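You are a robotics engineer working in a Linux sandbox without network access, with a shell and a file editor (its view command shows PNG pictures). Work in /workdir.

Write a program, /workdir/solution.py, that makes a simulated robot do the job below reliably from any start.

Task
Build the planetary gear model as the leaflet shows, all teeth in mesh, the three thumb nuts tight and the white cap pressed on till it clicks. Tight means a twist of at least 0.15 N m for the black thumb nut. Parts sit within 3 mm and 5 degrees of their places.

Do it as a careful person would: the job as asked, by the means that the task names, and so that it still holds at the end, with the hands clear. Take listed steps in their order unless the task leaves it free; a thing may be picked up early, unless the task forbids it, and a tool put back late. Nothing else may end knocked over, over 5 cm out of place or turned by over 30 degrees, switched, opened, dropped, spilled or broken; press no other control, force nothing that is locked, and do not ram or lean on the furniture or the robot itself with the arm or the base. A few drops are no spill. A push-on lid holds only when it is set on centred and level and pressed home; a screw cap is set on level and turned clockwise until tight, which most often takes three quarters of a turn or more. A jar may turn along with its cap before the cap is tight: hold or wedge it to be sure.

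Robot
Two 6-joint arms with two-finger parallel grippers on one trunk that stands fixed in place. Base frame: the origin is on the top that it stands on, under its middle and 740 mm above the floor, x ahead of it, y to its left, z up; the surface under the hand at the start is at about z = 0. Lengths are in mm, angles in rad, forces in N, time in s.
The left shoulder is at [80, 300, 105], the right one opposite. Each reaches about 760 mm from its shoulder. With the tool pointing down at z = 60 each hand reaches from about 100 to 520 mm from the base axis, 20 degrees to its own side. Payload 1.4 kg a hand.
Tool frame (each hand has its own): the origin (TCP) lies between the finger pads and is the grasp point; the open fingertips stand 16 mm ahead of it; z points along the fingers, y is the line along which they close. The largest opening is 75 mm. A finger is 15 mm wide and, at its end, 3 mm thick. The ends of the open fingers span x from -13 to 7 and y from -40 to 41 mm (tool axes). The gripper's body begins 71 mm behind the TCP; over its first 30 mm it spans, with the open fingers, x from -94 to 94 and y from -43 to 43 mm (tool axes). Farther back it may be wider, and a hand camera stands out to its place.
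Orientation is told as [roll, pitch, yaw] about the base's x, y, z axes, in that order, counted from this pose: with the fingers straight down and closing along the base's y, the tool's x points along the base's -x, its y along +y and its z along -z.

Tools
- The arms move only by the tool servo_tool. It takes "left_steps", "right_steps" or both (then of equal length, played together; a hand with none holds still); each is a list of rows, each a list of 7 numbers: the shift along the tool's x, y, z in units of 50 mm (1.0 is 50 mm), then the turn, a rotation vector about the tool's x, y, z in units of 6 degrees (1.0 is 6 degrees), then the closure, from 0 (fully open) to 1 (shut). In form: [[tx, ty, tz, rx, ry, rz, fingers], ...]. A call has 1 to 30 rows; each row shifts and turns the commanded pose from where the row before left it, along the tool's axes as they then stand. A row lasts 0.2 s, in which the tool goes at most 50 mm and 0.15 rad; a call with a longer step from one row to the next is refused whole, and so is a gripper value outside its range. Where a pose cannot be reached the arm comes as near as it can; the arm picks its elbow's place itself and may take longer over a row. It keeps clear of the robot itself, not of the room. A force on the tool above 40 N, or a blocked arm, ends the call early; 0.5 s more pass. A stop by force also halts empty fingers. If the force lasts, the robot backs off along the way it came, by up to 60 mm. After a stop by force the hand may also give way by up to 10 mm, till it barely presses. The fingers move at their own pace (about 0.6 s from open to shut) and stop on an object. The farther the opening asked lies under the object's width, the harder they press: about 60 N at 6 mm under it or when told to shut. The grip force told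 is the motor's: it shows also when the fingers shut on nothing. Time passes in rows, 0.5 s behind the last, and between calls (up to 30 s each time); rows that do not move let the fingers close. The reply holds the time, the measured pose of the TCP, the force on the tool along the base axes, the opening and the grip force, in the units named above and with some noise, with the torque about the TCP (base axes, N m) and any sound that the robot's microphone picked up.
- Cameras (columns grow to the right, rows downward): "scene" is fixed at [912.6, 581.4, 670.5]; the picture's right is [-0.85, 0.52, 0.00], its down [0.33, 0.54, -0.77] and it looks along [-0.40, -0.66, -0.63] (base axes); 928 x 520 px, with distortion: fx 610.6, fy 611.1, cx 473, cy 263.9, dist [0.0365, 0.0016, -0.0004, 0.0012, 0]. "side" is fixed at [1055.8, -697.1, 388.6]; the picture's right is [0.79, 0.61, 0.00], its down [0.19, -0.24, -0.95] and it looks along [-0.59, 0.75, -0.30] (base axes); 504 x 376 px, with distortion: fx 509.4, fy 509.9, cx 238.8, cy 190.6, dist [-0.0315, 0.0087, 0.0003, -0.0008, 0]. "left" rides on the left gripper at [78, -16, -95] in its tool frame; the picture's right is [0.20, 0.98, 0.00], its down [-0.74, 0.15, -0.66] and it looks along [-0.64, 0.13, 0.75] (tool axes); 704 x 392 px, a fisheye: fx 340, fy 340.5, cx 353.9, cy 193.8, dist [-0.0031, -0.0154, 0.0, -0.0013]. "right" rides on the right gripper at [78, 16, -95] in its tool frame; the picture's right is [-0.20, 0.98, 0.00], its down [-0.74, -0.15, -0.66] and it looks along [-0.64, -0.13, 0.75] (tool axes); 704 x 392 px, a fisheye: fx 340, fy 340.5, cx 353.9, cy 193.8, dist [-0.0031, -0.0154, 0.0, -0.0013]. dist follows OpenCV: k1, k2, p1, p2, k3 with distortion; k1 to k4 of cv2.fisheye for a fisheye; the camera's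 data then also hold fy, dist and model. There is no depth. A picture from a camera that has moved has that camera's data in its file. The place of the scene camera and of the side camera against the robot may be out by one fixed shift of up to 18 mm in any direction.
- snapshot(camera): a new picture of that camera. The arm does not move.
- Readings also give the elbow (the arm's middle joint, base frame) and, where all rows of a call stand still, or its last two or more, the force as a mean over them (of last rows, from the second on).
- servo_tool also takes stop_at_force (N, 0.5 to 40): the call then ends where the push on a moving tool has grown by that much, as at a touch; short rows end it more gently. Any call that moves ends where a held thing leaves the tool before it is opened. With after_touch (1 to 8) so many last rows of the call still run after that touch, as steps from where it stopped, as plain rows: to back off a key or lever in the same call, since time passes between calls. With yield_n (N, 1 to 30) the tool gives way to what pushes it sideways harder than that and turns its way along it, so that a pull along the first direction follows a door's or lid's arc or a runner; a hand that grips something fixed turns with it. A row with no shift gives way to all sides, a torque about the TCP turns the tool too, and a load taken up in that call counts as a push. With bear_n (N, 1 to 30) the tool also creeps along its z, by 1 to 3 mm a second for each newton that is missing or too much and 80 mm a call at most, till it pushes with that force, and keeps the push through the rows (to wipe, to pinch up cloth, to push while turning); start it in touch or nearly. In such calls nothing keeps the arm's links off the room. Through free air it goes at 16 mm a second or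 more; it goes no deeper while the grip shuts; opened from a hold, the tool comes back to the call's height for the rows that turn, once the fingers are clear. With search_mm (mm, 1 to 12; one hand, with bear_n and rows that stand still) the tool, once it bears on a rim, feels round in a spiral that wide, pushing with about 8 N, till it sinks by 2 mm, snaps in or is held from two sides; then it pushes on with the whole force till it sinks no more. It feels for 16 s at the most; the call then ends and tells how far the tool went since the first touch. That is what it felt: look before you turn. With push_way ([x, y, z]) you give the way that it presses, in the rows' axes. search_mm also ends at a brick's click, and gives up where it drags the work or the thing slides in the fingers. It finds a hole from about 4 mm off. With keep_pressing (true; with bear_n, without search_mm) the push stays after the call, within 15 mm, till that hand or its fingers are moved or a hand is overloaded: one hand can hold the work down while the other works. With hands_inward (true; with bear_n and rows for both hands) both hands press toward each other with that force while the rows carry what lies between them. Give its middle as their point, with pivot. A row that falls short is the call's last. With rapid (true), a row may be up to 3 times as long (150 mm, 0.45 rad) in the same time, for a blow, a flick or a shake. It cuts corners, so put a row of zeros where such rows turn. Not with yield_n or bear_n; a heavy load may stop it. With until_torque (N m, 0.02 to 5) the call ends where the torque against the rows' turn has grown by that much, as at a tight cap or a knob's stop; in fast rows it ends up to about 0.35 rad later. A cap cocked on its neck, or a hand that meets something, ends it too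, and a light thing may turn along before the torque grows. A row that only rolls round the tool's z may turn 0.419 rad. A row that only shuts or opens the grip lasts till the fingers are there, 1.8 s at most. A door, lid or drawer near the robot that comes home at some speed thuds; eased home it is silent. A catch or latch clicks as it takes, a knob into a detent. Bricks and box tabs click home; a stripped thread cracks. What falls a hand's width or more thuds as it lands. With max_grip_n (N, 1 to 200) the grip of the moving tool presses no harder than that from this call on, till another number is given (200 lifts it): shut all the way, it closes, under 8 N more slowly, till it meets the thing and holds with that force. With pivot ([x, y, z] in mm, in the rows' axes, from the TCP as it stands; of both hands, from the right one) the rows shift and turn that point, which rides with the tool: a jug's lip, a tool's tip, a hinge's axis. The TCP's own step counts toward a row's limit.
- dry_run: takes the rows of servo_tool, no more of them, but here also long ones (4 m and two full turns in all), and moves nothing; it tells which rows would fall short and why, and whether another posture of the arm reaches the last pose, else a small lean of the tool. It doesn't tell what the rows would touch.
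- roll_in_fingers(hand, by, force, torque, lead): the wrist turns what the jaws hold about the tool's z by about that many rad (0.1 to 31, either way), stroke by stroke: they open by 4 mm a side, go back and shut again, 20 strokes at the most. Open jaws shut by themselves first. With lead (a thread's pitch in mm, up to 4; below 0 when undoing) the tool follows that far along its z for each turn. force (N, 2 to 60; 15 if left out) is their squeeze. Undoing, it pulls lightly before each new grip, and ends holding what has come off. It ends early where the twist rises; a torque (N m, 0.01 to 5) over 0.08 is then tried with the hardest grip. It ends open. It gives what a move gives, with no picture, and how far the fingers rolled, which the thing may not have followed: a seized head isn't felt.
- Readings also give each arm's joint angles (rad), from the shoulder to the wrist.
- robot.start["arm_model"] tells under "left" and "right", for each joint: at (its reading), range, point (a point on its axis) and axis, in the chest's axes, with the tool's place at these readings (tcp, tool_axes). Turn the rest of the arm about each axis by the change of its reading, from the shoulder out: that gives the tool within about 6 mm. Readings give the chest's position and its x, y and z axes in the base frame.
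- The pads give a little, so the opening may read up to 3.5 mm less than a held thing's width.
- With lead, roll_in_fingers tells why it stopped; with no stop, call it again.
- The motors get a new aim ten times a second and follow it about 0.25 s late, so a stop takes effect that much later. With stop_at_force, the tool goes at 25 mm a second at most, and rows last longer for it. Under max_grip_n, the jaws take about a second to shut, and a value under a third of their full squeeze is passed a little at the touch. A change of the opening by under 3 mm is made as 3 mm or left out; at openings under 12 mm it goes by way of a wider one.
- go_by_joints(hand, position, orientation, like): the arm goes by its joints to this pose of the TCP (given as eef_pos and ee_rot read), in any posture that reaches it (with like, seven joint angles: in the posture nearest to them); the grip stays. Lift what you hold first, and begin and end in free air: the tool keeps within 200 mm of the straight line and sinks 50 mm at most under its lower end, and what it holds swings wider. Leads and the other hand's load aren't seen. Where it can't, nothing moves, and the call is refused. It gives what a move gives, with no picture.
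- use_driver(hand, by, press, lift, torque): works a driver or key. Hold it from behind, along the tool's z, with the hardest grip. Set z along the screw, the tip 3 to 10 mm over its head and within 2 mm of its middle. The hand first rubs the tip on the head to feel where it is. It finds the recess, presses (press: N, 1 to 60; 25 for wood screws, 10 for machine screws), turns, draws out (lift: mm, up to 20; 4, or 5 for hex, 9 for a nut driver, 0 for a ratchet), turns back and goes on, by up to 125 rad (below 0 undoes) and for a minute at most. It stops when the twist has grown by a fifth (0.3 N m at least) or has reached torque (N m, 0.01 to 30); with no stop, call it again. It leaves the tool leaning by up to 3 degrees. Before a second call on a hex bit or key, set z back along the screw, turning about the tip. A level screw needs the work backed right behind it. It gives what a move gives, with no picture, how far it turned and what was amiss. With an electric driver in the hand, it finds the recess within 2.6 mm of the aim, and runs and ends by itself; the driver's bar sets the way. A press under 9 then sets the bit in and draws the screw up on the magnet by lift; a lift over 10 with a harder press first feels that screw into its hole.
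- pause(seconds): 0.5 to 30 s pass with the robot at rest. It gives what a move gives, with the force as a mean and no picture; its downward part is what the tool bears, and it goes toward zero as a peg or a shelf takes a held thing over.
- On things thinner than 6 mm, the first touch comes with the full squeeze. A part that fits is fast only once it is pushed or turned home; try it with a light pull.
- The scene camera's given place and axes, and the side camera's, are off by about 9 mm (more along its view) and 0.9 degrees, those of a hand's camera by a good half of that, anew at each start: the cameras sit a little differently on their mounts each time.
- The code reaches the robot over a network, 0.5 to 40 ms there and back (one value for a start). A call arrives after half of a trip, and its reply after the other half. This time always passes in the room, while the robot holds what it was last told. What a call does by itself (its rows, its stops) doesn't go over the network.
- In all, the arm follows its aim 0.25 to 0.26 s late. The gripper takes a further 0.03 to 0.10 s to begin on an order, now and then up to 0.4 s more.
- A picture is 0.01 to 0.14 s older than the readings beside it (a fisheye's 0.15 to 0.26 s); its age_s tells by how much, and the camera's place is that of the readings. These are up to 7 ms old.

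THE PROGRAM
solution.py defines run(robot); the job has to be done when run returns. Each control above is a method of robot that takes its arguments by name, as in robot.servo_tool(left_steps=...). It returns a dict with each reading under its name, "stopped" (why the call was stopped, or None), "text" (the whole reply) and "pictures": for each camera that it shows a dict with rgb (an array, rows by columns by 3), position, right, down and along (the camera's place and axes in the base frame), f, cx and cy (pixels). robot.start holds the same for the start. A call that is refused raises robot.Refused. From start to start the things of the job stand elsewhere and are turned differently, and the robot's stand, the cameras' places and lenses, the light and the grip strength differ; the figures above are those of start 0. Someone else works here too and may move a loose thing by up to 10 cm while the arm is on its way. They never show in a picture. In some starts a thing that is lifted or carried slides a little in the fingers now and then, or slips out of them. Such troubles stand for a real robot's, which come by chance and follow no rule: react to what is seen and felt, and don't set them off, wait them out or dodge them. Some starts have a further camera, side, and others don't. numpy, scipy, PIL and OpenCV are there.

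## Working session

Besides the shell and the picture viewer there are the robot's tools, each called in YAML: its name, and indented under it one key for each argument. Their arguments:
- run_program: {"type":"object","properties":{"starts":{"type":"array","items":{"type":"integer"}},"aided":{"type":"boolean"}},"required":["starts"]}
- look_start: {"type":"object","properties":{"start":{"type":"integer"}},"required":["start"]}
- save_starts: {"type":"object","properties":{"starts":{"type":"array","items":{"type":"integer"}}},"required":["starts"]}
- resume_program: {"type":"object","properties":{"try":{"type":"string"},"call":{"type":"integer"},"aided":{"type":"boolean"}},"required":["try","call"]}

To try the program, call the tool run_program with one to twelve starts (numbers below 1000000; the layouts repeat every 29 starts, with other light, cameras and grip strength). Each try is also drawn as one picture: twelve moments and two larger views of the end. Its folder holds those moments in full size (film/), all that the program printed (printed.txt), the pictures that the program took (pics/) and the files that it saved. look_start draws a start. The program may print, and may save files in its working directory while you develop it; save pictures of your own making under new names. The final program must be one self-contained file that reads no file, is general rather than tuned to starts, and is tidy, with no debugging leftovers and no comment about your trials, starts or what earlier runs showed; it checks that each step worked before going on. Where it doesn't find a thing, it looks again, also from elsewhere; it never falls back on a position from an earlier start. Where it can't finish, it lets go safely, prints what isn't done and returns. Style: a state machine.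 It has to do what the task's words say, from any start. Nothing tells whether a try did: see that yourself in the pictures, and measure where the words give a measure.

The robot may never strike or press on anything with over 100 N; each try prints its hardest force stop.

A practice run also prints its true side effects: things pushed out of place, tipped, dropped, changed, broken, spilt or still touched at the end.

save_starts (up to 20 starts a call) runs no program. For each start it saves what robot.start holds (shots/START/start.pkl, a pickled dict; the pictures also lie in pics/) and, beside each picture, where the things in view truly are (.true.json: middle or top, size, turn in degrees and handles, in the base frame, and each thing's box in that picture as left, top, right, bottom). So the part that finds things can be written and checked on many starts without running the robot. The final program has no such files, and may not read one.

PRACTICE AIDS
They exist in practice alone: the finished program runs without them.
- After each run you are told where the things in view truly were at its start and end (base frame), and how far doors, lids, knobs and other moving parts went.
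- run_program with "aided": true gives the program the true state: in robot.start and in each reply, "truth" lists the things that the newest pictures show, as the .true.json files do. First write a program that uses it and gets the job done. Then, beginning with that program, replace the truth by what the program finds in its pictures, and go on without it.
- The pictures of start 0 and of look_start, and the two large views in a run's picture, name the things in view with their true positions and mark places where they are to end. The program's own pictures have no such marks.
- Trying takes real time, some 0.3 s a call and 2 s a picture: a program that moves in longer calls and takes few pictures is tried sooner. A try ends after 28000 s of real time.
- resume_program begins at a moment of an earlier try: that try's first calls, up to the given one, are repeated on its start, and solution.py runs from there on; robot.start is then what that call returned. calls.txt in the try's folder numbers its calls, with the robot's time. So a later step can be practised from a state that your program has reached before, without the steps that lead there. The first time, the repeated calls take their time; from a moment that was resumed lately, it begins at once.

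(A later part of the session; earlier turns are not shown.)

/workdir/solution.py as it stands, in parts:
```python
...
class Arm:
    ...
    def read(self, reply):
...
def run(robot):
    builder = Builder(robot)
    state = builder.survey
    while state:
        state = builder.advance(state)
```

```bash
cd /workdir; cmp solution.py runs/029_start57/solution.py && cmp solution.py runs/027_start40/solution.py && echo "solution.py = the tested file"; grep -n "^import\|^from" solution.py; python3 - <<'E'
import numpy as np,cv2,glob,re
T={52:(53,(103,176,149),135,53),53:(57,(101,-165,147),134,57),54:(9,(146,-116,-166),133,68),55:(52,(79,-159,149),134,52),
56:(20,(136,-152,-178),145,79),57:(-26,(-132,-82,-155),160,94),58:(57,(99,-164,146),133,56),59:(8,(148,-139,-165),149,68),
60:(50,(106,-157,154),135,50),61:(55,(148,102,-161),134,55)}
w=lambda a,p:(a+p/2)%p-p/2
for k,(s,P,r,wh) in T.items():
    P=np.array(P)-90; s-=90; r-=90; wh-=90
    print(k,w(P+s,24),np.round(w(r-P/3,8),1),w(wh-s,60))
ims=[]
for s in sorted(glob.glob('/workdir/runs/029*')):
    im=cv2.imread(sorted(glob.glob(s+'/film/*'))[-1]); c=cv2.resize(im,(384,240)); cv2.putText(c,s[-7:],(4,16),0,.55,(0,255,255),2); ims.append(c)
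rows=[np.hstack(ims[:5]),np.hstack(ims[5:])]
def pics(run): return sorted(glob.glob('/workdir/runs/%s/pics/*right.png'%run),key=lambda f:int(f.split('/')[-1].split('_')[0]))
for run,sel in(('027_start48',slice(-13,-8)),('029_start57',slice(11,16))):
    r=[]
    for f in pics(run)[sel]:
        c=cv2.resize(cv2.imread(f)[:320,96:608],(384,240)); cv2.putText(c,run[-7:]+' '+f.split('/')[-1],(4,16),0,.5,(0,255,255),2); r.append(c)
    rows.append(np.hstack(r))
cv2.imwrite('/tmp/m.png',np.vstack(rows))
E
```

```text
solution.py = the tested file
7:from itertools import product
9:import cv2
10:import numpy as np
11:from numpy.linalg import inv, norm
12:from scipy.spatial.transform import Rotation
52 [ 0.  1. -2.] [0.7 0.3 1.3] 0.0
53 [2. 0. 0.] [0.3 1.  1. ] 0.0
54 [-1.  1. -1.] [ 0.3 -0.3  0.3] -1.0
55 [-1.  1. -3.] [-0.3 -1.   0.3] 0.0
56 [ 0.  0. -2.] [-0.3 -0.3  0.3] -1.0
57 [-2.  0. -1.] [ 0.  -0.7 -0.3] 0.0
58 [ 0.  1. -1.] [ 0.  -0.3  0.3] -1.0
59 [ 0.  1. -1.] [-0.3 -0.7  0. ] 0.0
60 [0. 1. 0.] [-0.3 -0.7 -0.3] 0.0
61 [-1.  1.  2.] [ 0.7  0.  -0.3] 0.0
```

View /tmp/m.png

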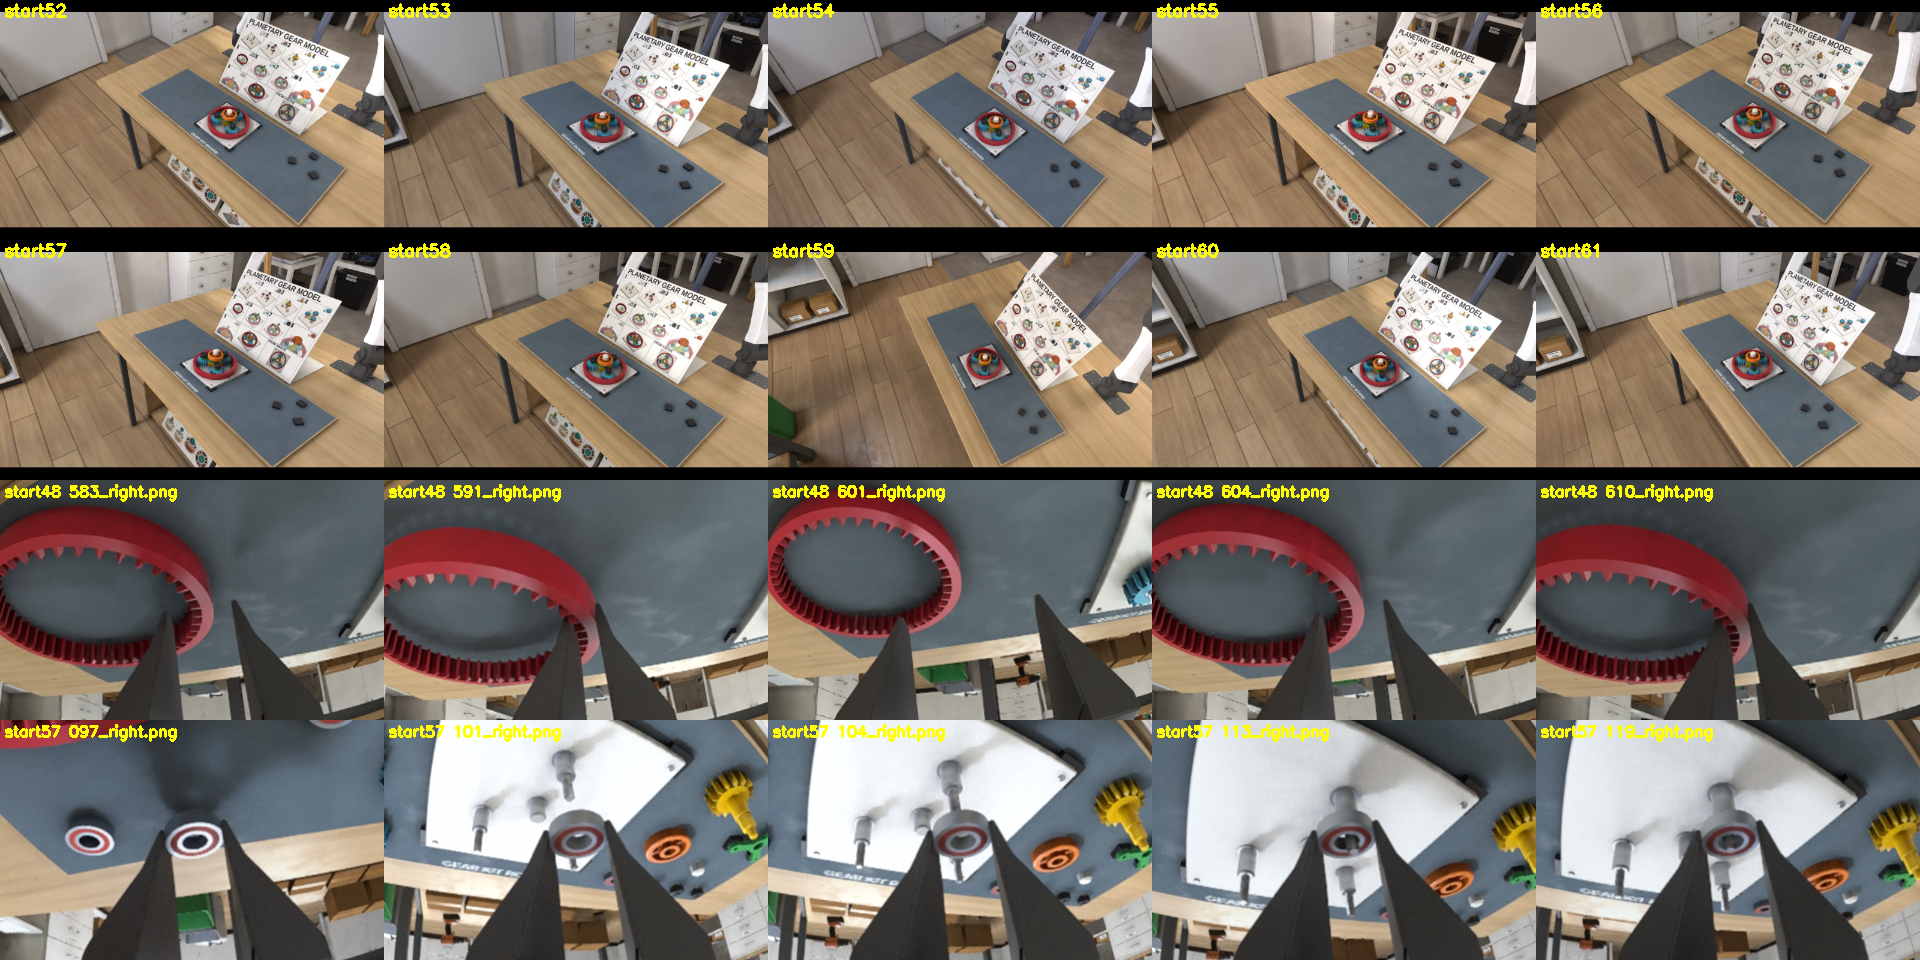

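```bash
cd /workdir && cmp solution.py dev/sol_027.py && echo identical && python3 -c "import ast;ast.parse(open('solution.py').read());print('parses')" && wc -l solution.py && grep -nE '^(import|from) ' solution.py && grep -nE 'open\(|pickle|truth|imwrite|\.save\(' solution.py
```

```text
identical
parses
1625 solution.py
7:from itertools import product
9:import cv2
10:import numpy as np
11:from numpy.linalg import inv, norm
12:from scipy.spatial.transform import Rotation
```

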